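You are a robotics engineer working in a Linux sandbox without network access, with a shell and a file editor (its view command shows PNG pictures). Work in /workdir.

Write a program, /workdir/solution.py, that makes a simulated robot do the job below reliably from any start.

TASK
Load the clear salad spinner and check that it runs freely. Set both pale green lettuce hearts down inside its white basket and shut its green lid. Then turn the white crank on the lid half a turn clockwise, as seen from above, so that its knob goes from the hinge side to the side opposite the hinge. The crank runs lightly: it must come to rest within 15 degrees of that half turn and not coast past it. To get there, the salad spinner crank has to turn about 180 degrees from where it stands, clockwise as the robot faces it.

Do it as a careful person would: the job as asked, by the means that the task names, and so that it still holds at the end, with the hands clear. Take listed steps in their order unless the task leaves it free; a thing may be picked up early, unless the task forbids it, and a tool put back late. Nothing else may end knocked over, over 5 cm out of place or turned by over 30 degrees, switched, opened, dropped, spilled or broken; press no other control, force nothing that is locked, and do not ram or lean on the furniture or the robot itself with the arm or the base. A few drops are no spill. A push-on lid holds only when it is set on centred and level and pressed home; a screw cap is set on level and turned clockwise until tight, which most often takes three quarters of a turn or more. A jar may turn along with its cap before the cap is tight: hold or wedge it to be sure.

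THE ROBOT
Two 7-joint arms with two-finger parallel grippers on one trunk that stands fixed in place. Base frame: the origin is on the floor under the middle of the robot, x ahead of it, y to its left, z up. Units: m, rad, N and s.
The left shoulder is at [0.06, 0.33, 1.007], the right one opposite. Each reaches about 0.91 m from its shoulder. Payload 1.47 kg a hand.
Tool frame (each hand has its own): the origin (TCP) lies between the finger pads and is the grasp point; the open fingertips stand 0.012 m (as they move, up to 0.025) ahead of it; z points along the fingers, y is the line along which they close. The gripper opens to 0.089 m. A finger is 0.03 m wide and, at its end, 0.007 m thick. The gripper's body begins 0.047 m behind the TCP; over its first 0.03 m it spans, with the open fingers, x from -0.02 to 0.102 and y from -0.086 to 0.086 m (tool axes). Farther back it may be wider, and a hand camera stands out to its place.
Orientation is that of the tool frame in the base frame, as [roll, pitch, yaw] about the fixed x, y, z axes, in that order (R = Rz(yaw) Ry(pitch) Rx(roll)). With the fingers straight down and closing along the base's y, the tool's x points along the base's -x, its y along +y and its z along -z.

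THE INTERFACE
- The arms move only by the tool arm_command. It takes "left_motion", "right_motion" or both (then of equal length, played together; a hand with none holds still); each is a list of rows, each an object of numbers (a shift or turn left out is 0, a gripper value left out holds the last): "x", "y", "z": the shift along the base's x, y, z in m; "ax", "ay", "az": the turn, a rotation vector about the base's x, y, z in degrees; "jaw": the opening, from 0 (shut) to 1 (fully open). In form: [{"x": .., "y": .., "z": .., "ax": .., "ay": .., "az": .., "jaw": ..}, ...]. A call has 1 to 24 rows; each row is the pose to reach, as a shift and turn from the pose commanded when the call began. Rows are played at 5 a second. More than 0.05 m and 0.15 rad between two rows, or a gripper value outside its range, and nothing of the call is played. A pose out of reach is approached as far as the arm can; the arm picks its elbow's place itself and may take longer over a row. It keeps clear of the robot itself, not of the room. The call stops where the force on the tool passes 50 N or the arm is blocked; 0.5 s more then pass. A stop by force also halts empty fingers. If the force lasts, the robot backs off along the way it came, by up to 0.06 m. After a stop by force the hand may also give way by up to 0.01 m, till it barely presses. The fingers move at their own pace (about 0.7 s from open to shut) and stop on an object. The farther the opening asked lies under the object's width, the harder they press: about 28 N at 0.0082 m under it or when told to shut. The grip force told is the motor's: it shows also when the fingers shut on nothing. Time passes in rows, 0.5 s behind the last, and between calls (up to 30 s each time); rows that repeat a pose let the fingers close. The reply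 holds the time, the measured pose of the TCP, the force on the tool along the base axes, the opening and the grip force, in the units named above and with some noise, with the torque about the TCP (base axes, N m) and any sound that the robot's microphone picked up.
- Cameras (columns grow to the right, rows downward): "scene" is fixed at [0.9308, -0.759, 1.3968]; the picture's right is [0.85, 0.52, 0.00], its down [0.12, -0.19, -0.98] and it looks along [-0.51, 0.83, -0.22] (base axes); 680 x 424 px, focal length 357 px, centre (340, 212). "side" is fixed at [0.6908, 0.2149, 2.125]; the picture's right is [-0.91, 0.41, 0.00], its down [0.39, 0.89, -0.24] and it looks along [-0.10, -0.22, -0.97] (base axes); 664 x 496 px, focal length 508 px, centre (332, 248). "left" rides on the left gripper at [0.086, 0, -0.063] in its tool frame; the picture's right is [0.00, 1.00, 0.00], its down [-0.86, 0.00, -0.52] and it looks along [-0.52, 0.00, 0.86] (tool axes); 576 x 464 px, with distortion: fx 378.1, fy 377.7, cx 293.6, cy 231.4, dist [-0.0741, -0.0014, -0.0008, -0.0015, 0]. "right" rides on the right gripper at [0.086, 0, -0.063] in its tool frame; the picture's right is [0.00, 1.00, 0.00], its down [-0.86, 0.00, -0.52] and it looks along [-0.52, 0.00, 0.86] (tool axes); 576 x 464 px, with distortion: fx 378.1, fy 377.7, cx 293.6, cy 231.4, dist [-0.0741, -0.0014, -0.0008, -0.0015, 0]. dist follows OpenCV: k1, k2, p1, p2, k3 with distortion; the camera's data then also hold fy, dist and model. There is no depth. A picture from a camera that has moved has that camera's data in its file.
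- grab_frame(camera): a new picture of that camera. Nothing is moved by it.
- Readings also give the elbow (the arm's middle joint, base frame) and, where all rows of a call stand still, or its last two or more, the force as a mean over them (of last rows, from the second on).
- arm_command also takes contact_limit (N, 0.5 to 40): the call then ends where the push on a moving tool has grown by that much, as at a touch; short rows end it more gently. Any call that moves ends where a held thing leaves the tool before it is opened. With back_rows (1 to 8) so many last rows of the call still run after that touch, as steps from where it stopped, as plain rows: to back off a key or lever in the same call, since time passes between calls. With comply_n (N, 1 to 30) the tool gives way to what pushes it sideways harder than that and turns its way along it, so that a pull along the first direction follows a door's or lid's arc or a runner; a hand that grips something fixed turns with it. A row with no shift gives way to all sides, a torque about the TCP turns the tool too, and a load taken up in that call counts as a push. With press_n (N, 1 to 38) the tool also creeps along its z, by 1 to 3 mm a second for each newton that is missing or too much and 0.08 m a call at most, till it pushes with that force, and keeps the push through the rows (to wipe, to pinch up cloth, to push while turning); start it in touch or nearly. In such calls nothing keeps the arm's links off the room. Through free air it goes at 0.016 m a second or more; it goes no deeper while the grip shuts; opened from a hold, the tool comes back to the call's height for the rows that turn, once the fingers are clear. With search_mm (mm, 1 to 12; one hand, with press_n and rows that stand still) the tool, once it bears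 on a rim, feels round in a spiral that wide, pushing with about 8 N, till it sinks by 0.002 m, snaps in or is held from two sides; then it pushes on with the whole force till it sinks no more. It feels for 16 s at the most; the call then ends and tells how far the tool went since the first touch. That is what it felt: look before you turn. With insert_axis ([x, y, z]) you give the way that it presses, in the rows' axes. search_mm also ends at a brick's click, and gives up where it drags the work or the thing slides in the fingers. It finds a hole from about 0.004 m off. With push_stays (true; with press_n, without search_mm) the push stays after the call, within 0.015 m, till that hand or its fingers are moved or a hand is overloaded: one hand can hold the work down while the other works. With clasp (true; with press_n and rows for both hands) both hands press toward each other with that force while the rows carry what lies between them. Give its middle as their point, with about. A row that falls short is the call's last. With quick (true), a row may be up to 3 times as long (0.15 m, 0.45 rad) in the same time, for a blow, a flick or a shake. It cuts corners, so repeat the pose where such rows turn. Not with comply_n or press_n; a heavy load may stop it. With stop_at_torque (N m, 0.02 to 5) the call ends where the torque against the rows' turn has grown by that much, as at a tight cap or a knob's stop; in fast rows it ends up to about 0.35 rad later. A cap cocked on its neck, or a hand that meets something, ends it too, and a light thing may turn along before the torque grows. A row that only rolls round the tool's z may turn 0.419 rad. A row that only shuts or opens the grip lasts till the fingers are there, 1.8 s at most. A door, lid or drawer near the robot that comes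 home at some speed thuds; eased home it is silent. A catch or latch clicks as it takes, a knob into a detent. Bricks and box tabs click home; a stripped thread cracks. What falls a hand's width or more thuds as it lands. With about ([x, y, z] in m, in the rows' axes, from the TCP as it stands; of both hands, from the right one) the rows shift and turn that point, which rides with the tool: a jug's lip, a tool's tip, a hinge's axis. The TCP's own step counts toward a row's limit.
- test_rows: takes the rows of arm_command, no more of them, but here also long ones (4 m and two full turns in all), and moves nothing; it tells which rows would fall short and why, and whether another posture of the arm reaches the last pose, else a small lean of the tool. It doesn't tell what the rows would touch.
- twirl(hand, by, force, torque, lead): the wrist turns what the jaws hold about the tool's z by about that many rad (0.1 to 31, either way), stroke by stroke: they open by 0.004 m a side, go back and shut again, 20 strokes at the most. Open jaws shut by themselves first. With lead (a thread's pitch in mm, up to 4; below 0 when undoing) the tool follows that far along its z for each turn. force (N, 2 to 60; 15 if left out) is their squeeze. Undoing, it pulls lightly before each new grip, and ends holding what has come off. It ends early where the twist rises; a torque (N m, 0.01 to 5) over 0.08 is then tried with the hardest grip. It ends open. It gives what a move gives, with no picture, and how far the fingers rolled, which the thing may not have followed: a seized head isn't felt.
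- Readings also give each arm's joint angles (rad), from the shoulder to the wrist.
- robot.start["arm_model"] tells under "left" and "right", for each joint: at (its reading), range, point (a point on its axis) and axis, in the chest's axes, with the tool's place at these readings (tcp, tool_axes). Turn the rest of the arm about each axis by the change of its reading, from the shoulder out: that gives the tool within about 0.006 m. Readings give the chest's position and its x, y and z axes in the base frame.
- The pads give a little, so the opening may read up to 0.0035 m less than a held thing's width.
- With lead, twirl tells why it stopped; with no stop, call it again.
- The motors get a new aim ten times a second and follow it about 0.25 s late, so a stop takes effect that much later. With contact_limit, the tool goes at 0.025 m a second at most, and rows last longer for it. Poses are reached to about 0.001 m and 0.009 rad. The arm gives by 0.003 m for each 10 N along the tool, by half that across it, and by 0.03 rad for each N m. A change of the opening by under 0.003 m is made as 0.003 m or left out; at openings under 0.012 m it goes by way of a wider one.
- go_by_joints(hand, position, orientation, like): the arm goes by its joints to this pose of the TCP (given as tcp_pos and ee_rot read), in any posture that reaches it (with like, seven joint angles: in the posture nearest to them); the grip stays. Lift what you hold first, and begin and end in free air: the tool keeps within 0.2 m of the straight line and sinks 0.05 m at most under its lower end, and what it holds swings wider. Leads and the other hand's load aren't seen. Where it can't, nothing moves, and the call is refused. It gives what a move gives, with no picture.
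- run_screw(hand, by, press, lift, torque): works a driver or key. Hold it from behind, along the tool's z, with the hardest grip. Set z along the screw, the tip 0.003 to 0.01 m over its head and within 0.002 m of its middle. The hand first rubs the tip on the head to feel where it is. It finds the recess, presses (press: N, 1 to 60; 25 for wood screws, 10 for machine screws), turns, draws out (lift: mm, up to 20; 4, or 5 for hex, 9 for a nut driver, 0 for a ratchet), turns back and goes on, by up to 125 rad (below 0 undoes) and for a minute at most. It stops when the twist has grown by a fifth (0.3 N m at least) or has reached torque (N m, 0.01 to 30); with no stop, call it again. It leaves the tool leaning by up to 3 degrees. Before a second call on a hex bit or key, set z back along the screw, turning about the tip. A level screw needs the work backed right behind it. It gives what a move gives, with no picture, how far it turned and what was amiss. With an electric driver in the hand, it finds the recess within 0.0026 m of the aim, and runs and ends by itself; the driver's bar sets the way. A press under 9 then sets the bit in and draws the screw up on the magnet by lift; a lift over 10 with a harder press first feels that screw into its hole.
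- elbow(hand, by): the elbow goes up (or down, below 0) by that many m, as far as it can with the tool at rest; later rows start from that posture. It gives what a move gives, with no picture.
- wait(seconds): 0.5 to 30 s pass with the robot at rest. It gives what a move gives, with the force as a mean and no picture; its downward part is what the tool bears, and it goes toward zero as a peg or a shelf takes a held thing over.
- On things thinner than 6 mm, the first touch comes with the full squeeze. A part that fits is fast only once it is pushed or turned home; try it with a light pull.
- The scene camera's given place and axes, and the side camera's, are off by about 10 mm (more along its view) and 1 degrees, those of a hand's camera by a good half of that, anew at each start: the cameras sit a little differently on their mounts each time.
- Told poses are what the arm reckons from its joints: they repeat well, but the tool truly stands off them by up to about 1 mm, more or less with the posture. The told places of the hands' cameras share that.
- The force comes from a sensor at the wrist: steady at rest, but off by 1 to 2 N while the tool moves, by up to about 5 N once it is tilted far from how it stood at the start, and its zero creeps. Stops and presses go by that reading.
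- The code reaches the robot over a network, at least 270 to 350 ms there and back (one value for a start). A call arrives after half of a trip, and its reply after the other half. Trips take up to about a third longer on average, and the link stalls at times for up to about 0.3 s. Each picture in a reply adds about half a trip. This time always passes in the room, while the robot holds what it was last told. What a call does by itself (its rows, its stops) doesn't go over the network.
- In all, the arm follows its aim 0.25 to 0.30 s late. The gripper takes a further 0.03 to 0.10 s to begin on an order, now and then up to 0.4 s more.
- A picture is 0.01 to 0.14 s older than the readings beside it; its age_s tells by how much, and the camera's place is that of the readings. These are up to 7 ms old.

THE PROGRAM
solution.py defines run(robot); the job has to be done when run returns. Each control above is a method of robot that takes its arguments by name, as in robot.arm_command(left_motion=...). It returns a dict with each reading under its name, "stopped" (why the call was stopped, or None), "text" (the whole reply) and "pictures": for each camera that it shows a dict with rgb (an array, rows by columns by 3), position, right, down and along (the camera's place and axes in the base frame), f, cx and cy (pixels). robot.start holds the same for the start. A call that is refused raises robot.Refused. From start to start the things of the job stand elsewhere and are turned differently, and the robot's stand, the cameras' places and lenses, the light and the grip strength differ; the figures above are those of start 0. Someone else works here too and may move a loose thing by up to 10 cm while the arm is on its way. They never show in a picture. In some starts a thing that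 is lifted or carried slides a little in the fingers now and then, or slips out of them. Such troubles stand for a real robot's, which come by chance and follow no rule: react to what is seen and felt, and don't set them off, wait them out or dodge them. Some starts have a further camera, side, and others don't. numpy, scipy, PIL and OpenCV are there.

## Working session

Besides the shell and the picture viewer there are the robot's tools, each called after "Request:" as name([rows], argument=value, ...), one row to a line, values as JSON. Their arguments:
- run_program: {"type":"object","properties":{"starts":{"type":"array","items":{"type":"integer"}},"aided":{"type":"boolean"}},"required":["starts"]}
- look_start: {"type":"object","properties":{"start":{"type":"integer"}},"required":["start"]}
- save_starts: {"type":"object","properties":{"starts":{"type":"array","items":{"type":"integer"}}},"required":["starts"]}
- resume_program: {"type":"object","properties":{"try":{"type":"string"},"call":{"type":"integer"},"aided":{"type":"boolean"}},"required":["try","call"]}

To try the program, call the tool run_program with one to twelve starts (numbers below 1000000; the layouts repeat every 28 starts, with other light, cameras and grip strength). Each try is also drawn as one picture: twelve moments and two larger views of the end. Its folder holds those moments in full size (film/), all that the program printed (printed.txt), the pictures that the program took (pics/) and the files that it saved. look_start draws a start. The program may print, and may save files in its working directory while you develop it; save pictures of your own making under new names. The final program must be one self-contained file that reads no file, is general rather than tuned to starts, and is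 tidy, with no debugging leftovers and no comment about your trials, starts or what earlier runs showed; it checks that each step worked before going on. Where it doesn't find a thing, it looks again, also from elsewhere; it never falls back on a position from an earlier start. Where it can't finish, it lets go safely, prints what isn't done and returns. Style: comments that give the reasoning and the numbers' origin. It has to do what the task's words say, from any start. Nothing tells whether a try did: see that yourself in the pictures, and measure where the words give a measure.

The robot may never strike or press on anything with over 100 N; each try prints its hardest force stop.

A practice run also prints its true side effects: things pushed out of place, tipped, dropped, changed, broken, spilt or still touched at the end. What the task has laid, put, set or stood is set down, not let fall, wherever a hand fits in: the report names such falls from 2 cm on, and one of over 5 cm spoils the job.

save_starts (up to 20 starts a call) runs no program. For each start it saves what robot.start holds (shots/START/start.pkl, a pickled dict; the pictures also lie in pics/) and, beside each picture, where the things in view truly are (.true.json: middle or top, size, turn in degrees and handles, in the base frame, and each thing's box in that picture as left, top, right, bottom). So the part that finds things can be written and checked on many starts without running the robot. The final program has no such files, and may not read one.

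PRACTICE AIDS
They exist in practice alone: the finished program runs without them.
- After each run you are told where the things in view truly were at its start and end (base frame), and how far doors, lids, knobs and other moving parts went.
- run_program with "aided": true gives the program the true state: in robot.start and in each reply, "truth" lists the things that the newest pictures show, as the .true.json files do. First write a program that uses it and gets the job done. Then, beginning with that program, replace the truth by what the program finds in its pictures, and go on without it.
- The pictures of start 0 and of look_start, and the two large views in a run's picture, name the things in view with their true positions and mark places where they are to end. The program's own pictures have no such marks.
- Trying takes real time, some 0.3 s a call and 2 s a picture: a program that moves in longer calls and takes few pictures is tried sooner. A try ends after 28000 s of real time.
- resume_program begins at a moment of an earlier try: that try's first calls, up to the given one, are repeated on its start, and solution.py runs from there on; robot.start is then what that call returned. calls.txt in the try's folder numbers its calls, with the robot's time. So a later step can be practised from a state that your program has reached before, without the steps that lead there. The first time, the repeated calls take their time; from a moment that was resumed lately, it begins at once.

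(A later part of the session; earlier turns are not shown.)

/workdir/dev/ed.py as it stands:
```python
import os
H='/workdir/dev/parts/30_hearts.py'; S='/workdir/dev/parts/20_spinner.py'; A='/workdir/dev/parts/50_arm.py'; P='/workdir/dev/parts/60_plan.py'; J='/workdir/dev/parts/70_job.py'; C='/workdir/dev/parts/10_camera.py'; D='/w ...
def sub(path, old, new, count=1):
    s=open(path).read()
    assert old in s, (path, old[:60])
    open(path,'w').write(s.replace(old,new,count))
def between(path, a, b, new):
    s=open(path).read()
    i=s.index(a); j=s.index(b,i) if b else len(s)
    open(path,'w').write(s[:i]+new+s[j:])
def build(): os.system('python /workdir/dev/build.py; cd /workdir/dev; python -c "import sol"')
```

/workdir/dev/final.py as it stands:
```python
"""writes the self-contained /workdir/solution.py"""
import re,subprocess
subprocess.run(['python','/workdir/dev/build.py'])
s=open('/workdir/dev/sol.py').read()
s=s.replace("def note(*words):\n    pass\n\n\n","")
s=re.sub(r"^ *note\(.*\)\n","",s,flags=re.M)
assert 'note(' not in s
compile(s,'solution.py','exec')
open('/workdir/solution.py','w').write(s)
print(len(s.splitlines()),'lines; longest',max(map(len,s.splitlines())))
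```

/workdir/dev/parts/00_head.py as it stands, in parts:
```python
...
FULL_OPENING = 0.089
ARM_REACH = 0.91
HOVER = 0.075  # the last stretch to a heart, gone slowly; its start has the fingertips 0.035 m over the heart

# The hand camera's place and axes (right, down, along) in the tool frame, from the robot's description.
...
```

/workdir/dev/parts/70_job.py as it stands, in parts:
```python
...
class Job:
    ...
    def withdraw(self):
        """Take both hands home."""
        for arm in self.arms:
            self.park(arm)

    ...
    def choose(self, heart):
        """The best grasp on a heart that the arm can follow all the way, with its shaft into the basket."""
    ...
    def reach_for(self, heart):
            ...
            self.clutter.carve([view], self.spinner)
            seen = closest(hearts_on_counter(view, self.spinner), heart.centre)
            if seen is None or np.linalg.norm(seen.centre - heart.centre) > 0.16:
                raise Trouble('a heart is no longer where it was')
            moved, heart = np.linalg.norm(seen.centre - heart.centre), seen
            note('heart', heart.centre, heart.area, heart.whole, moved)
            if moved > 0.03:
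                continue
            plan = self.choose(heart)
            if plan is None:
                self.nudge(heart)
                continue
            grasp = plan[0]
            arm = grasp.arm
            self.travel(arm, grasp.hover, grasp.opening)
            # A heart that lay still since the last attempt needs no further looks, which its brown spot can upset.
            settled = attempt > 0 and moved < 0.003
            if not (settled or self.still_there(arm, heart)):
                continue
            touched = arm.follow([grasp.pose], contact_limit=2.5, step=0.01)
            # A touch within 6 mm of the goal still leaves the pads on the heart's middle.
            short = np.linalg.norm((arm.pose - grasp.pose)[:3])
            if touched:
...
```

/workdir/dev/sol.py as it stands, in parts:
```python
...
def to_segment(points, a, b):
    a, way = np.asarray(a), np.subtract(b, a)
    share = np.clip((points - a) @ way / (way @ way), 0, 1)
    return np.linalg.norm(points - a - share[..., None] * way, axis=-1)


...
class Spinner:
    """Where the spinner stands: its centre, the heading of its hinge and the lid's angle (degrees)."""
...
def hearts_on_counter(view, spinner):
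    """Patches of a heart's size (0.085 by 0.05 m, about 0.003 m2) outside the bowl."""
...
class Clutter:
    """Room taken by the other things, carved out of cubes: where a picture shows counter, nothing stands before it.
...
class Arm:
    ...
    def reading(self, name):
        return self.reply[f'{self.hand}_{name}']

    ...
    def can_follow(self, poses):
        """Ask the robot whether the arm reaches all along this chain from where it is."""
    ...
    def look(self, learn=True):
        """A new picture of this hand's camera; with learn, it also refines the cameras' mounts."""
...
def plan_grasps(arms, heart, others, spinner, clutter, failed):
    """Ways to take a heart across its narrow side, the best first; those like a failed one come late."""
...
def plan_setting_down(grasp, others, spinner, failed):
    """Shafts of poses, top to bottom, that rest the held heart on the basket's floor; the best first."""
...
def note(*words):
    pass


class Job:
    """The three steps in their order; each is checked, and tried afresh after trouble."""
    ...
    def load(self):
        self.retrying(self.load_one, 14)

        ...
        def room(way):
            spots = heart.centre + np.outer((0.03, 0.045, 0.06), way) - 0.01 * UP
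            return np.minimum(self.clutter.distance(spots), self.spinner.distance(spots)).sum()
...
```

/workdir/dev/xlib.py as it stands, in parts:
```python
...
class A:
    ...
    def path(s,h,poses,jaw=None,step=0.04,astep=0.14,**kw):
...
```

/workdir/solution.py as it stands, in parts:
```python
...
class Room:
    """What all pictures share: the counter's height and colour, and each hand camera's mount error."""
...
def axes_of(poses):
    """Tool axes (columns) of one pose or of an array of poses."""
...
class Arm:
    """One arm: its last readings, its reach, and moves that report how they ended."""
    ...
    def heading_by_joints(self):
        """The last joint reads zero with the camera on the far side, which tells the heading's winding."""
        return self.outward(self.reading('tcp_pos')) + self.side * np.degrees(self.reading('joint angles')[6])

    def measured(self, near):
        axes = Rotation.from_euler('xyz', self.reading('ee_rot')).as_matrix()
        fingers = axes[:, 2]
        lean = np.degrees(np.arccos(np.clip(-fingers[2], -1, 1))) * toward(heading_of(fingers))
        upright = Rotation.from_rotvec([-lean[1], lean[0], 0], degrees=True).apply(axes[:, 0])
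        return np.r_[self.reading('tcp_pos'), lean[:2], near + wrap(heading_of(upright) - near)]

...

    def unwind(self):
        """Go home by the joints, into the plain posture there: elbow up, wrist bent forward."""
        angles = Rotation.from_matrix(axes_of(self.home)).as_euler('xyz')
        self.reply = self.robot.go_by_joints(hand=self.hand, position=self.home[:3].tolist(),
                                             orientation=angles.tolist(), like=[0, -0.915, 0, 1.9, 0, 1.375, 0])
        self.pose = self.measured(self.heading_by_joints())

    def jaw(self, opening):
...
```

View /tmp/m3022.png

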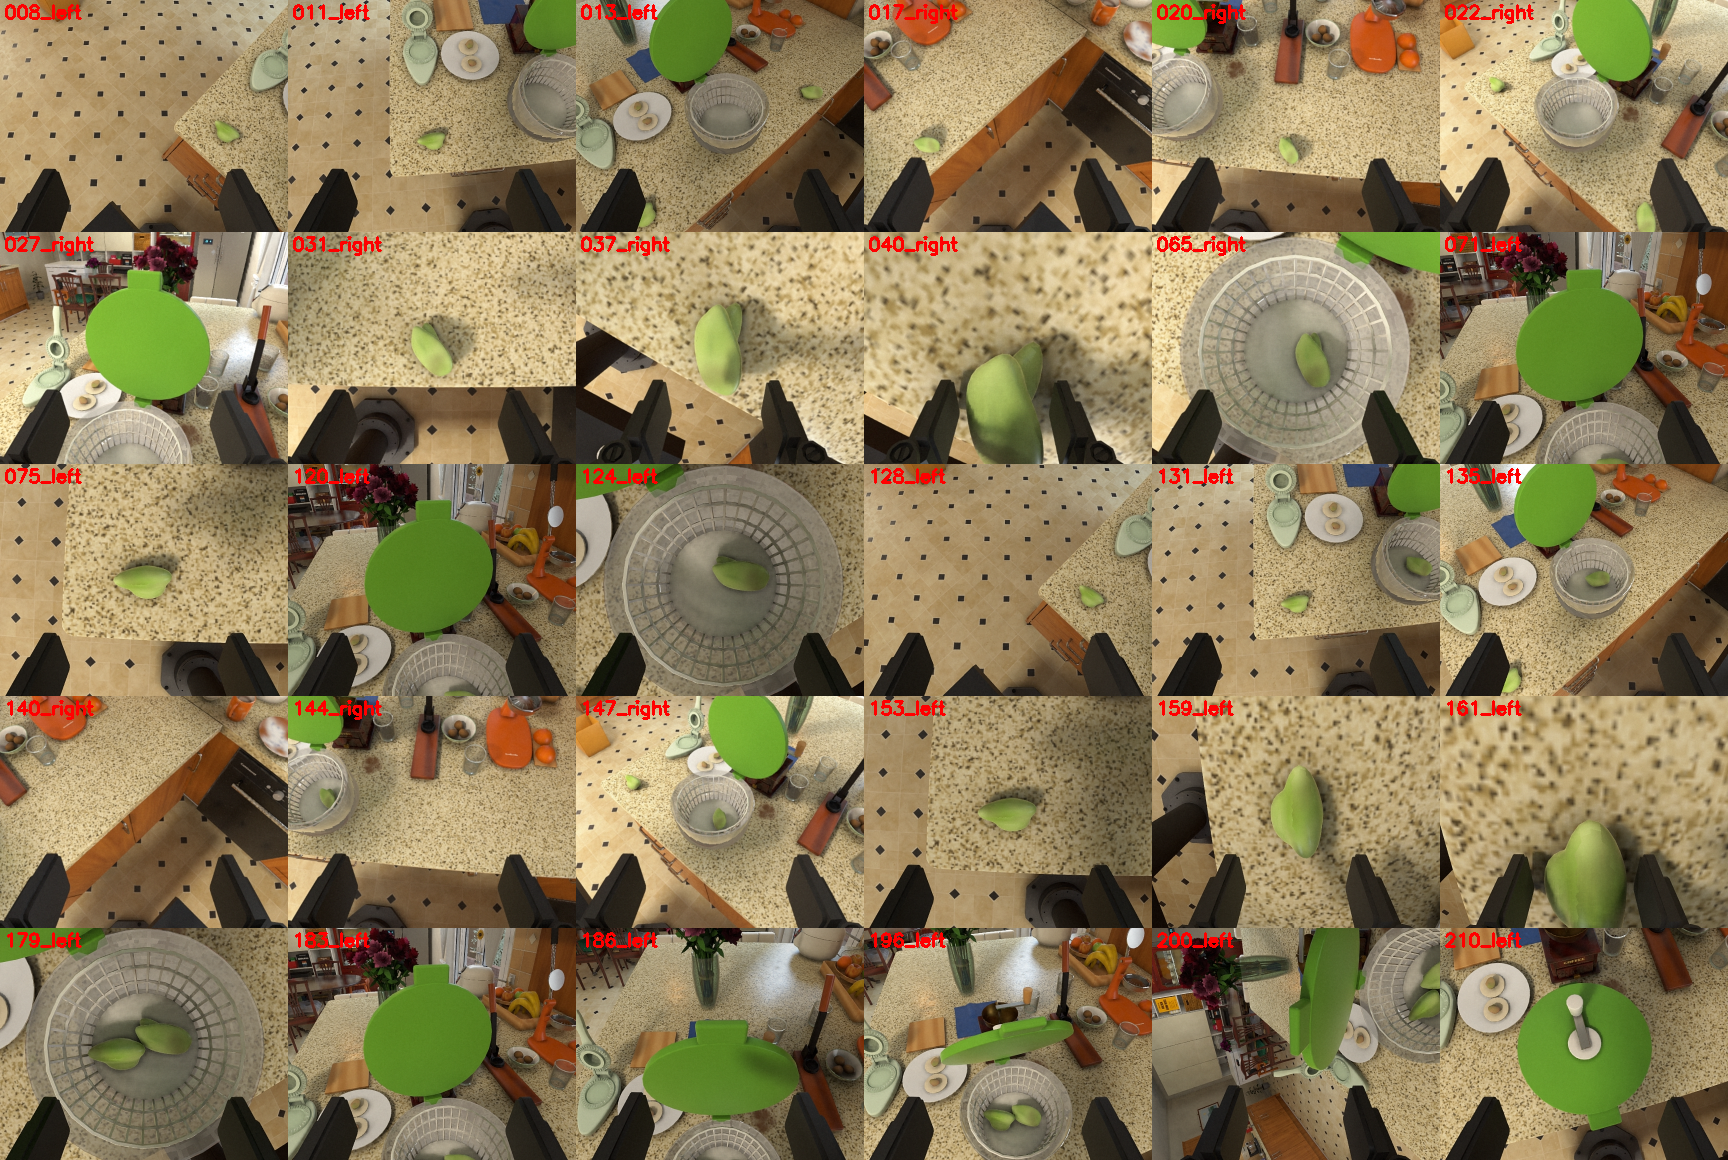

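```bash
cd /workdir/dev; grep -n -B3 -A6 "self.nudge(heart)" parts/70_job.py; python - <<'E'
from ed import *
sub(J, """            plan = self.choose(heart)
            if plan is None:
""", """            plan = self.choose(heart)
            if plan is None:
                # The arm's own posture may be what is in the way, and parking puts that right.
                self.withdraw()
                plan = self.choose(heart)
            if plan is None:
""")
build()
E
cd ..; python dev/final.py; awk 'length>120' solution.py; diff dev/good_v6.py solution.py; cp solution.py dev/good_v7.py
```

```text
242-                continue
243-            plan = self.choose(heart)
244-            if plan is None:
245:                self.nudge(heart)
246-                continue
247-            grasp = plan[0]
248-            arm = grasp.arm
249-            self.travel(arm, grasp.hover, grasp.opening)
250-            # A heart that lay still since the last attempt needs no further looks, which its brown spot can upset.
251-            settled = attempt > 0 and moved < 0.003
1590 lines; longest 120
1290a1291,1294
>                 # The arm's own posture may be what is in the way, and parking puts that right.
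>                 self.withdraw()
>                 plan = self.choose(heart)
>             if plan is None:
```

Request:
run_program(starts=[3022])

```text
start 3022: the program ran to its end; ended at 392 s after 238 calls; force stops 0; side effects: none; picture: runs/044_start3022/film.png
truly, at the start (base frame, m): lettuce heart middle [0.57, 0.356, 0.932], turned 102.0 degrees; salad spinner basket inside top [0.65, 0.0, 0.926], turned -90.0 degrees; lettuce heart middle [0.54, -0.332, 0.93], turned -147.0 degrees; salad spinner lid middle [0.782, 0.0, 1.172], turned to 90.0 degrees (shut 0.0, open 100.0); salad spinner crank middle [0.808, 0.0, 1.137], turned to -90.0 degrees (shut 0.0, open 360.0)
truly, at the end (base frame, m): lettuce heart middle [0.646, 0.045, 0.948], turned 76.0 degrees; salad spinner basket inside top [0.65, 0.0, 0.926], turned -72.0 degrees; lettuce heart middle [0.655, -0.032, 0.946], turned -116.0 degrees; salad spinner lid middle [0.646, 0.0, 1.044], turned to -0.0 degrees (shut 0.0, open 100.0); salad spinner crank middle [0.619, 0.001, 1.07], turned to 91.2 degrees (shut 0.0, open 360.0)
truly, parts that move: salad spinner lid turns from 0 (shut) to 100 (open) degrees: 90 at the start, -0 to 90 on the way, -0 at the end; salad spinner crank turns from 0 (shut) to 360 (open) degrees: -90 at the start, -90 to 91.2 on the way, 91.2 at the end; salad spinner basket turns from 0 (shut) to 360 (open) degrees: -0 at the start, -1.3 to 702 on the way, 702 at the end; coffee mill crank turns from 0 (shut) to 360 (open) degrees: 0 at the start, 0 to 0 on the way, 0 at the end; coffee mill drawer slides from 0 (shut) to 75 (open) mm: 0 at the start, 0 to 0 on the way, 0 at the end; peninsula top drawer slides from 0 (shut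) to 408 (open) mm: 0 at the start, 0 to 0 on the way, 0 at the end; peninsula third drawer slides from 0 (shut) to 408 (open) mm: 0 at the start, 0 to 0 on the way, 0 at the end; dumpling press lever turns from 0 (shut) to 105 (open) degrees: 105 at the start, 105 to 105 on the way, 105 at the end
Trying again: no grasp reaches the heart
Done: both hearts are in the basket, the lid is shut and the crank has made half a turn.
```

```bash
cd /workdir; sed -n 55,170p runs/044_start3022/calls.txt | awk '{printf "%s:%s:%s ", $1,$2,substr($4,1,5)}'; echo; cat dev/devsolution.py; cat dev/lg.sh; sed -n 1,80p dev/wrap.py; cp dev/devsolution.py solution.py
```

```text
55:111.6:test_ 56:115.2:arm_c 57:115.7:test_ 58:119.7:arm_c 59:120.1:grab_ 60:121.4:test_ 61:124.6:arm_c 62:125.1:grab_ 63:127.9:test_ 64:128.2:test_ 65:128.7:test_ 66:129.1:test_ 67:129.6:test_ 68:131.0:test_ 69:131.5:test_ 70:131.9:test_ 71:132.4:test_ 72:133.8:test_ 73:134.3:test_ 74:134.7:test_ 75:135.2:test_ 76:135.6:test_ 77:136.8:test_ 78:137.3:test_ 79:137.7:test_ 80:138.3:test_ 81:138.8:test_ 82:139.3:test_ 83:140.9:test_ 84:141.3:test_ 85:141.7:test_ 86:142.2:test_ 87:143.6:test_ 88:144.0:test_ 89:144.5:test_ 90:144.9:test_ 91:148.5:arm_c 92:149.8:go_by 93:151.6:test_ 94:152.1:test_ 95:152.5:test_ 96:152.9:test_ 97:153.3:test_ 98:154.7:test_ 99:155.2:test_ 100:155.7:test_ 101:156.0:test_ 102:157.6:test_ 103:158.0:test_ 104:158.4:test_ 105:158.8:test_ 106:160.3:test_ 107:160.7:test_ 108:161.2:test_ 109:161.6:test_ 110:163.0:test_ 111:163.4:test_ 112:163.8:test_ 113:164.2:test_ 114:164.7:test_ 115:165.2:test_ 116:166.6:test_ 117:166.9:test_ 118:167.4:test_ 119:167.8:test_ 120:169.3:test_ 121:169.7:test_ 122:170.1:test_ 123:173.4:test_ 124:173.8:test_ 125:174.2:test_ 126:174.6:test_ 127:175.1:test_ 128:175.4:test_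 129:175.8:test_ 130:176.3:test_ 131:177.4:go_by 132:178.1:test_ 133:181.0:arm_c 134:181.3:grab_ 135:182.7:test_ 136:185.9:arm_c 137:186.5:grab_ 138:187.8:test_ 139:192.2:arm_c 140:192.7:grab_ 141:193.7:test_ 142:197.2:arm_c 143:197.6:grab_ 144:198.8:test_ 145:201.7:arm_c 146:202.2:grab_ 147:203.3:test_ 148:206.5:arm_c 149:207.1:test_ 150:210.3:arm_c 151:210.8:grab_ 152:211.7:test_ 153:215.5:arm_c 154:215.9:grab_ 155:217.0:test_ 156:220.0:arm_c 157:220.4:grab_ 158:221.5:test_ 159:224.7:arm_c 160:227.0:test_ 161:229.9:arm_c 162:230.3:grab_ 163:232.8:test_ 164:234.0:test_ 165:234.5:test_ 166:238.9:arm_c 167:239.3:grab_ 168:243.5:arm_c 169:243.9:grab_ 170:245.9:arm_c 
import sys; sys.path.insert(0,'/workdir/dev')
import numpy as np
np.set_printoptions(precision=4,suppress=True,linewidth=250)
import sol, wrap as W
def run(robot):
    import signal
    def late(*a): raise TimeoutError('dev watchdog')
    signal.signal(signal.SIGALRM,late); signal.alarm(2400); signal.signal(signal.SIGVTALRM,late); signal.setitimer(signal.ITIMER_VIRTUAL,400)
    r=W.Spy(robot); sol.note=r.note
    try: sol.run(r)
    finally: r.save()
#!/bin/bash
# lg.sh RUN FROM TO : compact log
grep -v "test every\| look " /workdir/runs/$1/log.txt | grep -v " arm . 1  t" | sed -e 's/array(//g; s/np.float64//g; s/  */ /g; s/the force on the tool changed.*/touch/; s/\(\.[0-9]\{4\}\)[0-9]*/\1/g' | cut -c1-${4:-190} | sed -n $2,$3p
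"""dev only: logs every call of the robot to files in the run's folder"""
import pickle, time, numpy as np
class Spy:
    def __init__(s,robot):
        s._r=robot; s.start=robot.start; s.Refused=robot.Refused; s.pics=[]; s.last=dict(robot.start); s.f=open('log.txt','w'); s.n=0; s._h='left'
        s.truth=robot.start.get('truth')
        for h in ('left','right'):
            if h in robot.start.get('pictures',{}): s.pics.append(dict(cam=h,pic=robot.start['pictures'][h],truth=s.truth,last={k:v for k,v in robot.start.items() if k not in('pictures','truth')},n=0))
    def note(s,*a):
        print('   #',*a,file=s.f,flush=True)
    def save(s): pickle.dump(s.pics,open('log.pkl','wb'))
    def __getattr__(s,name):
        fn=getattr(s._r,name)
        def call(**kw):
            s.n+=1
            try: r=fn(**kw)
            except Exception as e:
                print(s.n,name,'REFUSED',e,file=s.f,flush=True); raise
            if 'truth' in r: s.truth=r['truth']
            if name=='grab_frame':
                c=kw['camera']; s.pics.append(dict(cam=c,pic=r['pictures'][c],truth=r.get('truth'),last={k:v for k,v in s.last.items() if k not in('pictures','truth')},n=s.n))
                print(s.n,'look',c,'#',len(s.pics)-1,file=s.f,flush=True)
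            elif name=='test_rows': print(s.n,'test',r['text'][:300].replace('\n',' | '),file=s.f,flush=True)
            else:
                s.last.update(r)
                h='left' if 'left_motion' in kw or kw.get('hand')=='left' else ('right' if name!='wait' else getattr(s,'_h','left')); s._h=h
                opt={k:v for k,v in kw.items() if not k.endswith('_motion') and k not in('position','orientation','like')}
                rows=kw.get(h+'_motion',[])
                ex=[l for l in r['text'].split('\n') if not l.startswith(('time','left_','right_','chest','left joints','right joints','stops so far'))]
                print(s.n,name[:3],h[0].upper(),len(rows),opt or '','t',r['time'],'p',r[h+'_tcp_pos'],'F',r[h+'_ft_force'],'w',r[h+'_width'],r[h+'_gripper_force'],'e',round(r[h+'_elbow'][2],2),'q',np.round(r[h+'_joint angles'],1).tolist(),*[e[:110] for e in ex],file=s.f,flush=True)
            return r
        return call
```

Request:
run_program(starts=[3022])

```text
start 3022: the program ran to its end; ended at 288 s after 134 calls; force stops 0; side effects: none; picture: runs/045_start3022/film.png
truly, at the start (base frame, m): lettuce heart middle [0.57, 0.356, 0.932], turned 102.0 degrees; salad spinner basket inside top [0.65, 0.0, 0.926], turned -90.0 degrees; lettuce heart middle [0.54, -0.332, 0.93], turned -147.0 degrees; salad spinner lid middle [0.782, 0.0, 1.172], turned to 90.0 degrees (shut 0.0, open 100.0); salad spinner crank middle [0.808, 0.0, 1.137], turned to -90.0 degrees (shut 0.0, open 360.0)
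truly, at the end (base frame, m): lettuce heart middle [0.646, 0.046, 0.947], turned 80.0 degrees; salad spinner basket inside top [0.65, 0.001, 0.926], turned -65.0 degrees; lettuce heart middle [0.66, -0.029, 0.946], turned -110.0 degrees; salad spinner lid middle [0.646, 0.001, 1.044], turned to -0.0 degrees (shut 0.0, open 100.0); salad spinner crank middle [0.619, 0.001, 1.07], turned to 91.0 degrees (shut 0.0, open 360.0)
truly, parts that move: salad spinner lid turns from 0 (shut) to 100 (open) degrees: 90 at the start, -0 to 90 on the way, -0 at the end; salad spinner crank turns from 0 (shut) to 360 (open) degrees: -90 at the start, -90 to 91 on the way, 91 at the end; salad spinner basket turns from 0 (shut) to 360 (open) degrees: -0 at the start, -0.2 to 694.3 on the way, 694.3 at the end; coffee mill crank turns from 0 (shut) to 360 (open) degrees: 0 at the start, 0 to 0 on the way, 0 at the end; coffee mill drawer slides from 0 (shut) to 75 (open) mm: 0 at the start, 0 to 0 on the way, 0 at the end; peninsula top drawer slides from 0 (shut) to 408 (open) mm: 0 at the start, 0 to 0 on the way, 0 at the end; peninsula third drawer slides from 0 (shut) to 408 (open) mm: 0 at the start, 0 to 0 on the way, 0 at the end; dumpling press lever turns from 0 (shut) to 105 (open) degrees: 105 at the start, 105 to 105 on the way, 105 at the end
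Done: both hearts are in the basket, the lid is shut and the crank has made half a turn.
```

```bash
cd /workdir; cat > dev/diag3022.py <<'E'
import sys; sys.path.insert(0,'/workdir/dev')
import numpy as np
np.set_printoptions(precision=3,suppress=True,linewidth=250)
import sol, wrap as W
def run(robot):
    r=W.Spy(robot); sol.note=r.note
    r.start=dict(robot.start); r.start.update(robot.wait(seconds=0.5))
    r.start.setdefault('chest position',[0,0,1.007])
    job=sol.Job(r)
    job.room.counter=0.91
    job.spinner=sol.Spinner(job.room,[0.65,0,0,90]); job.clutter=sol.Clutter(job.room)
    arm=job.arms[0]
    r.note('pose',arm.pose,'q',arm.reading('joint angles'),'right',job.arms[1].pose,job.arms[1].reading('joint angles'))
    view=arm.look(learn=False)
    heart=sol.hearts_on_counter(view,job.spinner)[0]
    r.note('heart',heart.centre)
    def tests():
        for g in sol.plan_grasps(job.arms,heart,[],job.spinner,job.clutter,[])[:3]:
            r.note('grasp',g.pose)
            if g.arm.can_follow([g.hover,g.pose]):
                sh=next(sol.plan_setting_down(g,[],job.spinner,[]))
                r.note('shaft',sh[0],sh[-1])
                g.arm.can_follow([g.hover,*sh])
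    tests()
    job.withdraw()
    r.note('pose',arm.pose,'q',arm.reading('joint angles'))
    tests()
    job.withdraw()
    r.note('pose',arm.pose,'q',arm.reading('joint angles'))
E
cp dev/diag3022.py solution.py
```

```text
(no output)
```

Request:
resume_program(try="044_start3022", call=62)

```text
start 3022: the program ran to its end; ended at 140 s after 12 calls; force stops 0; side effects: none; picture: runs/046_start3022/film.png
truly, at the start (base frame, m): lettuce heart middle [0.57, 0.356, 0.932], turned 102.0 degrees; salad spinner basket inside top [0.65, 0.0, 0.926], turned -90.0 degrees; lettuce heart middle [0.54, -0.332, 0.93], turned -147.0 degrees; salad spinner lid middle [0.782, 0.0, 1.172], turned to 90.0 degrees (shut 0.0, open 100.0); salad spinner crank middle [0.808, 0.0, 1.137], turned to -90.0 degrees (shut 0.0, open 360.0)
truly, at the end (base frame, m): lettuce heart middle [0.57, 0.356, 0.932], turned 102.0 degrees; salad spinner basket inside top [0.65, 0.0, 0.926], turned -89.0 degrees; lettuce heart middle [0.647, -0.031, 0.946], turned -133.0 degrees; salad spinner lid middle [0.783, 0.0, 1.172], turned to 90.0 degrees (shut 0.0, open 100.0); salad spinner crank middle [0.808, 0.0, 1.137], turned to -90.0 degrees (shut 0.0, open 360.0)
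truly, parts that move: salad spinner lid turns from 0 (shut) to 100 (open) degrees: 90 at the start, 90 to 90 on the way, 90 at the end; salad spinner crank turns from 0 (shut) to 360 (open) degrees: -90 at the start, -90 to -90 on the way, -90 at the end; salad spinner basket turns from 0 (shut) to 360 (open) degrees: -0 at the start, -1.3 to -0 on the way, -1.3 at the end; coffee mill crank turns from 0 (shut) to 360 (open) degrees: 0 at the start, 0 to 0 on the way, 0 at the end; coffee mill drawer slides from 0 (shut) to 75 (open) mm: 0 at the start, 0 to 0 on the way, 0 at the end; peninsula top drawer slides from 0 (shut) to 408 (open) mm: 0 at the start, 0 to 0 on the way, 0 at the end; dumpling press lever turns from 0 (shut) to 105 (open) degrees: 105 at the start, 105 to 105 on the way, 105 at the end
```

```bash
cd /workdir; cp dev/good_v7.py solution.py; d=$(ls -d runs/* | tail -1); echo $d; cut -c1-420 $d/log.txt; echo; grep -v "test every" runs/045_start3022/log.txt | sed -n 50,75p | cut -c1-220
```

```text
runs/046_start3022
   # pose [ 0.529  0.35   1.102 31.089  1.219  2.776] q [-1.885, -0.405, 1.395, 1.66, -2.475, -1.08, 2.611] right [ 0.331 -0.33   1.361 44.92   0.172  0.186] [0.131, -0.915, -0.03, 1.895, -0.096, 1.379, 0.079]
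1 look left # 1
   # heart [0.568 0.357 0.932]
   # grasp [ 0.567  0.356  0.938 -0.349  9.994 92.   ]
2 test left hand would fall short: row 9, 10, 11, 12, 13, 14, 15, 16, 17, 18, 19 (row 9: joint 6, 7 at its end (1 is at the shoulder); short by 0.007 m and 0.122 rad; another posture of the arm reaches the last pose)
   # grasp [ 0.567  0.356  0.938 -0.349  9.994 92.   ]
3 test left hand would fall short: row 9, 10, 11, 12, 13, 14, 15, 16, 17, 18, 19 (row 9: joint 6, 7 at its end (1 is at the shoulder); short by 0.006 m and 0.122 rad; another posture of the arm reaches the last pose)
   # grasp [ 0.567  0.355  0.939 -0.523 14.991 92.   ]
4 test left hand would fall short: row 9, 10, 11, 12, 13, 14, 15, 16, 17, 18, 19 (row 9: joint 6, 7 at its end (1 is at the shoulder); short by 0.008 m and 0.122 rad; another posture of the arm reaches the last pose)
5 test every row is in reach
6 arm L 9  t 133.3 p [0.33, 0.3303, 1.3601] F [1.6, -0.4, 0.4] w 0.0888 0.0 e 1.29 q [-1.1, -0.4, 0.3, 1.2, -2.5, -1.7, 2.7]
7 go_ L 0 {'hand': 'left'} t 135.4 p [0.3299, 0.3298, 1.36] F [1.5, -0.5, 0.1] w 0.0888 0.1 e 1.3 q [-1.0, -0.4, 0.3, 1.2, -2.6, -1.6, 2.7]
   # pose [ 0.33   0.33   1.36  44.977 -0.079 -0.191] q [-1.005, -0.426, 0.304, 1.225, -2.552, -1.625, 2.704]
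   # grasp [ 0.567  0.356  0.938 -0.349  9.994 92.   ]
8 test left hand would fall short: row 9, 10, 11, 12, 13, 14, 15, 16, 17, 18, 19, 20, 21 (row 9: joint 6, 7 at its end (1 is at the shoulder); short by 0.019 m and 0.087 rad; another posture of the arm reaches the last pose)
   # grasp [ 0.567  0.356  0.938 -0.349  9.994 92.   ]
9 test left hand would fall short: row 9, 10, 11, 12, 13, 14, 15, 16, 17, 18, 19, 20, 21 (row 9: joint 6, 7 at its end (1 is at the shoulder); short by 0.016 m and 0.07 rad; another posture of the arm reaches the last pose)
   # grasp [ 0.567  0.355  0.939 -0.523 14.991 92.   ]
10 test left hand would fall short: row 9, 10, 11, 12, 13, 14, 15, 16, 17, 18, 19, 20, 21 (row 9: joint 6, 7 at its end (1 is at the shoulder); short by 0.017 m and 0.07 rad; another posture of the arm reaches the last pose)
11 go_ L 0 {'hand': 'left'} t 139.4 p [0.3299, 0.3298, 1.3599] F [1.1, -0.3, 0.2] w 0.0888 0.0 e 1.3 q [-1.0, -0.4, 0.3, 1.2, -2.6, -1.6, 2.7]
   # pose [ 0.33   0.33   1.36  44.977 -0.079 -0.191] q [-1.005, -0.426, 0.304, 1.225, -2.552, -1.625, 2.702]

49 arm R 6  t 106.7 p [0.6154, -0.0168, 1.1257] F [-0.1, -0.3, -0.5] w 0.0888 0.0 e 1.29 q [0.3, 0.1, 0.2, 1.6, -0.0, 0.8, 0.0]
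50 look right # 12
   # inside [(array([ 0.6454, -0.0309,  0.9468]), np.float64(0.0028896450339017123))]
52 arm R 13  t 111.7 p [0.3305, -0.3299, 1.3598] F [-0.5, -0.4, -0.1] w 0.0888 0.1 e 1.23 q [0.1, -0.9, -0.0, 1.9, -0.1, 1.4, 0.1]
54 arm L 9  t 116.4 p [0.5452, 0.0696, 1.277] F [1.9, -0.7, 0.6] w 0.0888 0.1 e 1.3 q [0.3, -0.4, 0.1, 2.1, -2.2, 0.2, 2.3]
55 look left # 13
   # track [ 0.6529  0.0044 -1.2893 90.0033]
57 arm L 11  t 122.2 p [0.5292, 0.3505, 1.1025] F [1.4, -0.3, 0.1] w 0.0888 0.1 e 1.28 q [0.8, -0.6, -0.7, 2.2, -0.5, 0.9, 0.4]
58 look left # 14
   # heart [0.5715 0.3533 0.931 ] 0.002647985330322594 True 0.0012196981542624261
   # grasp left [ 0.5702  0.352   0.9377 -0.349   9.9939 92.    ] [ 0.5706  0.339   1.0115 -0.349   9.9939 92.    ] 0.0631839625258046 10 0
   # shaft [ 0.6578  0.0401  1.0983 18.3321 18.8584 61.2263] [ 0.6578  0.0401  0.9583 12.0338 21.9132 61.2263]
62 arm L 17  t 131.2 p [0.5705, 0.3389, 1.0118] F [0.2, -0.3, -0.2] w 0.0627 0.0 e 1.29 q [0.6, 0.1, -0.6, 1.8, -0.1, 1.3, 1.7]
63 look left # 15
   # still 1.0 1.0
64 arm L 8 {'contact_limit': 2.5} t 135.8 p [0.5697, 0.3524, 0.9372] F [0.1, -0.3, -0.3] w 0.0627 0.0 e 1.28 q [0.7, 0.2, -0.7, 1.9, -0.0, 1.0, 1.6]
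65 look left # 16
   # still 1.0 1.0
66 arm L 1  t 138.2 p [0.5698, 0.3524, 0.9377] F [-0.1, -0.1, -0.5] w 0.0599 0.1 e 1.28 q [0.7, 0.2, -0.7, 1.9, -0.0, 1.0, 1.6]
67 arm L 1  t 139.4 p [0.5698, 0.3524, 0.9377] F [0.1, 0.0, -0.3] w 0.0568 0.0 e 1.28 q [0.7, 0.2, -0.7, 1.9, -0.0, 1.0, 1.6]
68 arm L 1  t 141.2 p [0.5698, 0.3524, 0.9377] F [0.1, -0.1, -0.2] w 0.0529 0.0 e 1.28 q [0.7, 0.2, -0.7, 1.9, -0.0, 1.0, 1.6]
69 arm L 1  t 142.9 p [0.5698, 0.3524, 0.9377] F [-0.2, -0.1, -0.3] w 0.0501 0.2 e 1.28 q [0.7, 0.2, -0.7, 1.9, -0.0, 1.0, 1.6]
70 arm L 1  t 144.2 p [0.5699, 0.3522, 0.9379] F [0.0, -0.3, 0.1] w 0.0487 5.6 e 1.28 q [0.7, 0.2, -0.7, 1.9, -0.0, 1.0, 1.6]
71 wai L 0 {'seconds': 0.5} t 145.5 p [0.5699, 0.3522, 0.9379] F [0.2, 0.1, 0.2] w 0.0487 5.3 e 1.28 q [0.7, 0.2, -0.7, 1.9, -0.0, 1.0, 1.6]
72 arm L 4  t 147.5 p [0.5708, 0.3383, 1.011] F [-0.2, -0.3, -0.8] w 0.0487 4.8 e 1.29 q [0.7, 0.1, -0.7, 1.8, -0.1, 1.3, 1.7]
74 arm L 12  t 151.4 p [0.6578, 0.0409, 1.0986] F [1.0, -0.3, -0.5] w 0.0487 5.1 e 1.19 q [0.8, 0.8, -0.4, 0.7, -0.1, 1.6, 1.5]
```

```bash
cd /workdir; python - <<'E'
import glob,re,ast
n=0
for f in sorted(glob.glob('runs/*/log.txt')):
    if int(f[5:8])<20: continue
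    n+=1
    out=[];prev={}
    for l in open(f):
        m=re.search(r'^(\d+) (\w+) ([LR]) .* q (\[[^\]]*\])',l)
        if not m: continue
        q=ast.literal_eval(m[4])
        fl=q[5]<-0.6
        if m[2]=='go_': out.append(f"{m[1]}{m[3]} go {prev.get(m[3],(0,0))[1]}->{q}")
        elif fl!=prev.get(m[3],(False,))[0]: out.append(f"{m[1]}{m[3]} {'FLIP' if fl else 'back'} {q}")
        prev[m[3]]=(fl,q)
    if out: print(f[5:-8],'; '.join(out)[:420])
print(n)
import pickle
s=pickle.load(open(glob.glob('shots/0/start.pkl')[0],'rb'))
for j in s['arm_model']['left']['joints'] if 'joints' in s['arm_model']['left'] else s['arm_model']['left'].items(): print(j)
print(s['arm_model']['left'].keys())
E
ls dev | tr '\n' ' '
```

```text
030_start165 61R go [2.3, 1.0, -3.0, 1.9, 0.6, 1.6, -0.5]->[0.0, -0.9, 0.0, 1.9, 0.0, 1.4, 0.0]; 305R go [2.4, 1.0, -3.0, 1.9, 0.5, 1.5, -0.4]->[0.0, -0.9, 0.0, 1.9, -0.0, 1.4, 0.0]
032_start165 154R go [2.4, 0.9, -3.0, 1.9, 0.5, 1.5, -0.4]->[0.0, -0.9, -0.0, 1.9, -0.0, 1.4, 0.0]
034_start8 131L go [2.2, 1.0, -3.0, 1.9, 0.7, 1.6, -0.6]->[0.0, -0.9, 0.0, 1.9, -0.0, 1.4, 0.0]
036_start15 193R FLIP [-1.1, -0.4, 0.3, 1.2, -2.5, -1.6, 2.7]; 194R go [-1.1, -0.4, 0.3, 1.2, -2.5, -1.6, 2.7]->[-1.0, -0.4, 0.3, 1.2, -2.5, -1.6, 2.7]; 198R go [-1.0, -0.4, 0.3, 1.2, -2.5, -1.6, 2.7]->[-1.0, -0.4, 0.3, 1.2, -2.5, -1.6, 2.7]; 202R go [-1.0, -0.4, 0.3, 1.2, -2.5, -1.6, 2.7]->[-1.0, -0.4, 0.3, 1.2, -2.5, -1.6, 2.7]; 219R go [-1.1, -0.4, 0.3, 1.2, -2.5, -1.7, 2.7]->[-1.0, -0.4, 0.3, 1.2, -2.6, -1.6, 2.7]; 220R go [
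039_start5 160L go [2.3, 1.0, -3.0, 1.9, 0.6, 1.6, -0.5]->[0.0, -0.9, 0.0, 1.9, 0.0, 1.4, 0.0]
040_start1 218L go [2.5, 0.9, -3.0, 1.9, 0.5, 1.5, -0.4]->[0.0, -0.9, 0.0, 1.9, -0.0, 1.4, 0.0]
046_start3022 6L FLIP [-1.1, -0.4, 0.3, 1.2, -2.5, -1.7, 2.7]; 7L go [-1.1, -0.4, 0.3, 1.2, -2.5, -1.7, 2.7]->[-1.0, -0.4, 0.3, 1.2, -2.6, -1.6, 2.7]; 11L go [-1.0, -0.4, 0.3, 1.2, -2.6, -1.6, 2.7]->[-1.0, -0.4, 0.3, 1.2, -2.6, -1.6, 2.7]
62
('at', [1.51844, -0.89518, -0.57055, 1.69471, -0.53931, 2.18341, -2.33403])
('range', [[-3.05433, 3.05433], [-2.02458, 2.05949], [-3.05433, 3.05433], [-0.05236, 3.15905], [-3.05433, 3.05433], [-1.65806, 3.10669], [-3.05433, 3.05433]])
('point', [[0.06, 0.33, 0.0], [0.06, 0.33, 0.0], [0.048, 0.5583, 0.1832], [0.0778, 0.5322, 0.2177], [0.2745, 0.3854, 0.4688], [0.2745, 0.3854, 0.4688], [0.327, 0.3305, 0.3718]])
('axis', [[0.0, 0.0, -1.0], [0.9986, 0.0524, 0.0], [0.0409, -0.7792, -0.6254], [0.8227, 0.3814, -0.4214], [-0.5676, 0.5898, -0.5744], [0.7211, 0.6928, -0.0012], [0.0014, 0.0003, 1.0]])
('slides', [False, False, False, False, False, False, False])
('tcp', [0.3268, 0.3305, 0.222])
('tool_axes', [[-1.0, -0.0021, 0.0014], [-0.0021, 1.0, -0.0003], [-0.0014, -0.0003, -1.0]])
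dict_keys(['at', 'range', 'point', 'axis', 'slides', 'tcp', 'tool_axes'])
NOTES.md __pycache__ build.py cam.py data.py devsolution.py diag3022.py dropsolution.py ed.py final.py good_v1.py good_v2.py good_v3.py good_v4.py good_v5.py good_v6.py good_v7.py lg.sh montage.py nearsolution.py o1.py o2.py parts parts_v1 runmont.py sol.py t_cal.py t_col.py t_dims.py t_glass.py t_near.py t_nudge.py t_per.py t_plan.py t_tr.py wrap.py xlib.py 
```

```bash
cd /workdir; cat > dev/t_fk.py <<'E'
import pickle,numpy as np,sys
sys.path.insert(0,'/workdir/dev')
import sol
from scipy.spatial.transform import Rotation as R
np.set_printoptions(precision=3,suppress=True,linewidth=200)
s=pickle.load(open('shots/0/start.pkl','rb'))
def fk(q,h='left'):
    m=s['arm_model'][h]; p=np.array(m['tcp']); A=np.array(m['tool_axes'])
    for i in range(6,-1,-1):
        r=R.from_rotvec(np.array(m['axis'][i])*(q[i]-m['at'][i])); c=np.array(m['point'][i])
        p=c+r.apply(p-c); A=r.apply(A)
    return p+[0,0,1.007],A
def path(a,b):
    P=np.array([fk(q)[0] for q in np.linspace(a,b,41)])
    d=sol.to_segment(P,P[0],P[-1]+1e-6).max()
    return round(d,3),'sink',round(min(P[0,2],P[-1,2])-P[:,2].min(),3),'box',P.min(0),P.max(0)
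plain=np.array([0,-0.915,0,1.9,0,1.375,0]); fl=np.array([-1.0,-0.426,0.304,1.225,-2.552,-1.625,2.704])
print(fk(plain),fk(fl)[0]); print(path(fl,plain))
for q6 in (0.6,0.3,0.1,0,-0.3):
    mid=plain.copy(); mid[5]=q6
    print(q6,fk(mid)[0],fk(mid)[1][2],path(fl,mid),path(mid,plain))
mid=(fl+plain)/2
print('mid',fk(mid)[0],path(fl,mid),path(mid,plain))
E
python dev/t_fk.py
```

```text
(array([0.33, 0.33, 1.36]), array([[ 0.71 , -0.   ,  0.704],
       [ 0.   , -1.   , -0.   ],
       [ 0.704,  0.   , -0.71 ]])) [0.33  0.328 1.36 ]
(np.float64(0.349), 'sink', np.float64(0.0), 'box', array([0.33 , 0.199, 1.36 ]), array([0.41 , 0.411, 1.706]))
0.6 [0.35  0.33  1.554] [ 1.     0.    -0.014] (np.float64(0.203), 'sink', np.float64(0.0), 'box', array([0.296, 0.152, 1.36 ]), array([0.388, 0.343, 1.716])) (np.float64(0.019), 'sink', np.float64(0.0), 'box', array([0.33, 0.33, 1.36]), array([0.361, 0.33 , 1.554]))
0.3 [0.318 0.33  1.624] [0.959 0.    0.282] (np.float64(0.199), 'sink', np.float64(0.0), 'box', array([0.265, 0.131, 1.36 ]), array([0.379, 0.33 , 1.724])) (np.float64(0.036), 'sink', np.float64(0.0), 'box', array([0.318, 0.33 , 1.36 ]), array([0.361, 0.33 , 1.624]))
0.1 [0.285 0.33  1.664] [0.884 0.    0.467] (np.float64(0.213), 'sink', np.float64(0.0), 'box', array([0.238, 0.117, 1.36 ]), array([0.372, 0.33 , 1.731])) (np.float64(0.051), 'sink', np.float64(0.0), 'box', array([0.285, 0.33 , 1.36 ]), array([0.36 , 0.33 , 1.664]))
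0 [0.266 0.33  1.681] [0.833 0.    0.553] (np.float64(0.22), 'sink', np.float64(0.0), 'box', array([0.223, 0.111, 1.36 ]), array([0.369, 0.33 , 1.734])) (np.float64(0.059), 'sink', np.float64(0.0), 'box', array([0.266, 0.33 , 1.36 ]), array([0.361, 0.33 , 1.681]))
-0.3 [0.2  0.33 1.72] [0.633 0.    0.774] (np.float64(0.24), 'sink', np.float64(0.0), 'box', array([0.171, 0.091, 1.36 ]), array([0.359, 0.33 , 1.743])) (np.float64(0.085), 'sink', np.float64(0.0), 'box', array([0.2 , 0.33, 1.36]), array([0.361, 0.33 , 1.72 ]))
mid [0.35  0.265 1.702] (np.float64(0.11), 'sink', np.float64(0.0), 'box', array([0.33 , 0.199, 1.36 ]), array([0.41 , 0.328, 1.702])) (np.float64(0.12), 'sink', np.float64(0.0), 'box', array([0.33 , 0.265, 1.36 ]), array([0.357, 0.411, 1.706]))
```

```bash
cd /workdir/dev; python - <<'E'
from ed import *
sub(A, '''    def unwind(self):
        """Go home by the joints, into the plain posture there: elbow up, wrist bent forward."""
        angles = Rotation.from_matrix(axes_of(self.home)).as_euler('xyz')
        self.reply = self.robot.go_by_joints(hand=self.hand, position=self.home[:3].tolist(),
                                             orientation=angles.tolist(), like=[0, -0.915, 0, 1.9, 0, 1.375, 0])
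        self.pose = self.measured(self.heading_by_joints())
''', '''    def set_joints(self, joints):
        """Go by the joints to where the arm's model has the tool at these angles."""
        model = self.robot.start['arm_model'][self.hand]
        place, axes = np.array(model['tcp']), np.array(model['tool_axes'])
        for point, axis, change in list(zip(model['point'], model['axis'], joints - model['at']))[::-1]:
            turn = Rotation.from_rotvec(np.multiply(axis, change))
            place, axes = point + turn.apply(place - point), turn.apply(axes)
        self.reply = self.robot.go_by_joints(
            hand=self.hand, position=(place + self.robot.start['chest position']).tolist(),
            orientation=Rotation.from_matrix(axes.T).as_euler('xyz').tolist(), like=joints.tolist())
        self.pose = self.measured(self.heading_by_joints())

    def unwind(self):
        """Go home by the joints, into the plain posture there."""
        joints = np.array(self.reading('joint angles'))
        # A wrist that is bent backward swings the tool up by 0.35 m as it comes over; one move may stray 0.2 m.
        if joints[5] < 0:
            self.set_joints((joints + PLAIN_POSTURE) / 2)
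        self.set_joints(PLAIN_POSTURE)
''')
sub(D+'00_head.py' if D.endswith('/') else D+'/00_head.py', '''ARM_REACH = 0.91
''', '''ARM_REACH = 0.91
PLAIN_POSTURE = np.array([0, -0.915, 0, 1.9, 0, 1.375, 0])  # the joints at home: elbow up, wrist bent forward
''')
build()
E
cd ..; python - <<'E'
import pickle,numpy as np,sys
sys.path.insert(0,'dev'); import sol
np.set_printoptions(precision=3,suppress=True)
from scipy.spatial.transform import Rotation as R
for k in (0,7,20,27):
    s=pickle.load(open(f'shots/{k}/start.pkl','rb'))
    class Rb:
        start=s
        def go_by_joints(self,**kw):
            print(k,kw['hand'],np.array(kw['position']),np.abs(R.from_euler('xyz',kw['orientation']).as_matrix()-sol.axes_of(a.home)).max().round(4),a.home[:3]); return s
    for h in sol.HANDS:
        a=sol.Arm(Rb(),sol.Room(),h); a.set_joints(sol.PLAIN_POSTURE)
E
sed -i "s|    r.start.setdefault('chest position',\[0,0,1.007\])|    r.start.setdefault('chest position',[0,0,1.007]); import pickle; r.start.setdefault('arm_model',pickle.load(open('/workdir/shots/0/start.pkl','rb'))['arm_model'])|" dev/diag3022.py; cp dev/diag3022.py solution.py
```

```text
Traceback (most recent call last):
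  File "<stdin>", line 28, in <module>
  File "/workdir/dev/ed.py", line 4, in sub
    s=open(path).read()
      ~~~~^^^^^^
NotADirectoryError: [Errno 20] Not a directory: '/workdir/dev/parts/00_head.py/00_head.py'
Traceback (most recent call last):
  File "<stdin>", line 12, in <module>
AttributeError: 'Arm' object has no attribute 'set_joints'
```

Request:
resume_program(try="044_start3022", call=62)

```text
start 3022: the program ran to its end; ended at 139 s after 12 calls; force stops 0; side effects: none; picture: runs/047_start3022/film.png
truly, at the start (base frame, m): lettuce heart middle [0.57, 0.356, 0.932], turned 102.0 degrees; salad spinner basket inside top [0.65, 0.0, 0.926], turned -90.0 degrees; lettuce heart middle [0.54, -0.332, 0.93], turned -147.0 degrees; salad spinner lid middle [0.782, 0.0, 1.172], turned to 90.0 degrees (shut 0.0, open 100.0); salad spinner crank middle [0.808, 0.0, 1.137], turned to -90.0 degrees (shut 0.0, open 360.0)
truly, at the end (base frame, m): lettuce heart middle [0.57, 0.356, 0.932], turned 102.0 degrees; salad spinner basket inside top [0.65, 0.0, 0.926], turned -89.0 degrees; lettuce heart middle [0.647, -0.031, 0.946], turned -133.0 degrees; salad spinner lid middle [0.783, 0.0, 1.172], turned to 90.0 degrees (shut 0.0, open 100.0); salad spinner crank middle [0.808, 0.0, 1.137], turned to -90.0 degrees (shut 0.0, open 360.0)
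truly, parts that move: salad spinner lid turns from 0 (shut) to 100 (open) degrees: 90 at the start, 90 to 90 on the way, 90 at the end; salad spinner crank turns from 0 (shut) to 360 (open) degrees: -90 at the start, -90 to -90 on the way, -90 at the end; salad spinner basket turns from 0 (shut) to 360 (open) degrees: -1.3 at the start, -1.3 to -1.3 on the way, -1.3 at the end; peninsula top drawer slides from 0 (shut) to 408 (open) mm: 0 at the start, 0 to 0 on the way, 0 at the end; dumpling press lever turns from 0 (shut) to 105 (open) degrees: 105 at the start, 105 to 105 on the way, 105 at the end
```

```bash
cd /workdir; cp dev/good_v7.py solution.py; d=$(ls -d runs/* | tail -1); echo $d; cut -c1-260 $d/log.txt
```

```text
runs/047_start3022
   # pose [ 0.529  0.35   1.102 31.085  1.31   2.849] q [-1.885, -0.405, 1.395, 1.66, -2.475, -1.08, 2.611] right [ 0.331 -0.33   1.361 44.92   0.172  0.186] [0.131, -0.915, -0.03, 1.895, -0.096, 1.379, 0.079]
1 look left # 1
   # heart [0.568 0.357 0.932]
   # grasp [ 0.567  0.356  0.939 -0.349  9.994 92.   ]
2 test left hand would fall short: row 9, 10, 11, 12, 13, 14, 15, 16, 17, 18, 19 (row 9: joint 6, 7 at its end (1 is at the shoulder); short by 0.007 m and 0.122 rad; another posture of the arm reaches the last pose)
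   # grasp [ 0.567  0.356  0.939 -0.349  9.994 92.   ]
3 test left hand would fall short: row 9, 10, 11, 12, 13, 14, 15, 16, 17, 18, 19 (row 9: joint 6, 7 at its end (1 is at the shoulder); short by 0.006 m and 0.105 rad; another posture of the arm reaches the last pose)
   # grasp [ 0.567  0.355  0.939 -0.523 14.991 92.   ]
4 test left hand would fall short: row 9, 10, 11, 12, 13, 14, 15, 16, 17, 18, 19 (row 9: joint 6, 7 at its end (1 is at the shoulder); short by 0.008 m and 0.122 rad; another posture of the arm reaches the last pose)
5 test every row is in reach
6 arm L 9  t 134.1 p [0.3306, 0.3287, 1.3596] F [1.2, -0.4, 0.5] w 0.0888 0.0 e 1.29 q [-1.1, -0.4, 0.3, 1.2, -2.5, -1.7, 2.7]
7 go_ L 0 {'hand': 'left'} t 135.5 p [0.3301, 0.3302, 1.3601] F [1.4, -0.3, 0.4] w 0.0888 0.0 e 1.3 q [-1.0, -0.4, 0.3, 1.2, -2.5, -1.6, 2.7]
   # pose [ 0.33   0.33   1.36  44.805 -0.109 -0.162] q [-1.021, -0.421, 0.311, 1.22, -2.545, -1.634, 2.698]
   # grasp [ 0.567  0.356  0.939 -0.349  9.994 92.   ]
8 test left hand would fall short: row 9, 10, 11, 12, 13, 14, 15, 16, 17, 18, 19, 20, 21 (row 9: joint 6, 7 at its end (1 is at the shoulder); short by 0.019 m and 0.087 rad; another posture of the arm reaches the last pose)
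   # grasp [ 0.567  0.356  0.939 -0.349  9.994 92.   ]
9 test left hand would fall short: row 9, 10, 11, 12, 13, 14, 15, 16, 17, 18, 19, 20, 21 (row 9: joint 6, 7 at its end (1 is at the shoulder); short by 0.015 m and 0.07 rad; another posture of the arm reaches the last pose)
   # grasp [ 0.567  0.355  0.939 -0.523 14.991 92.   ]
10 test left hand would fall short: row 9, 10, 11, 12, 13, 14, 15, 16, 17, 18, 19, 20, 21 (row 9: joint 6, 7 at its end (1 is at the shoulder); short by 0.017 m and 0.07 rad; another posture of the arm reaches the last pose)
11 go_ L 0 {'hand': 'left'} t 139.1 p [0.3301, 0.3301, 1.3602] F [1.4, -0.6, 0.5] w 0.0888 0.1 e 1.3 q [-1.0, -0.4, 0.3, 1.2, -2.5, -1.6, 2.7]
   # pose [ 0.33   0.33   1.36  44.92  -0.172 -0.186] q [-1.021, -0.422, 0.311, 1.22, -2.545, -1.632, 2.698]
```

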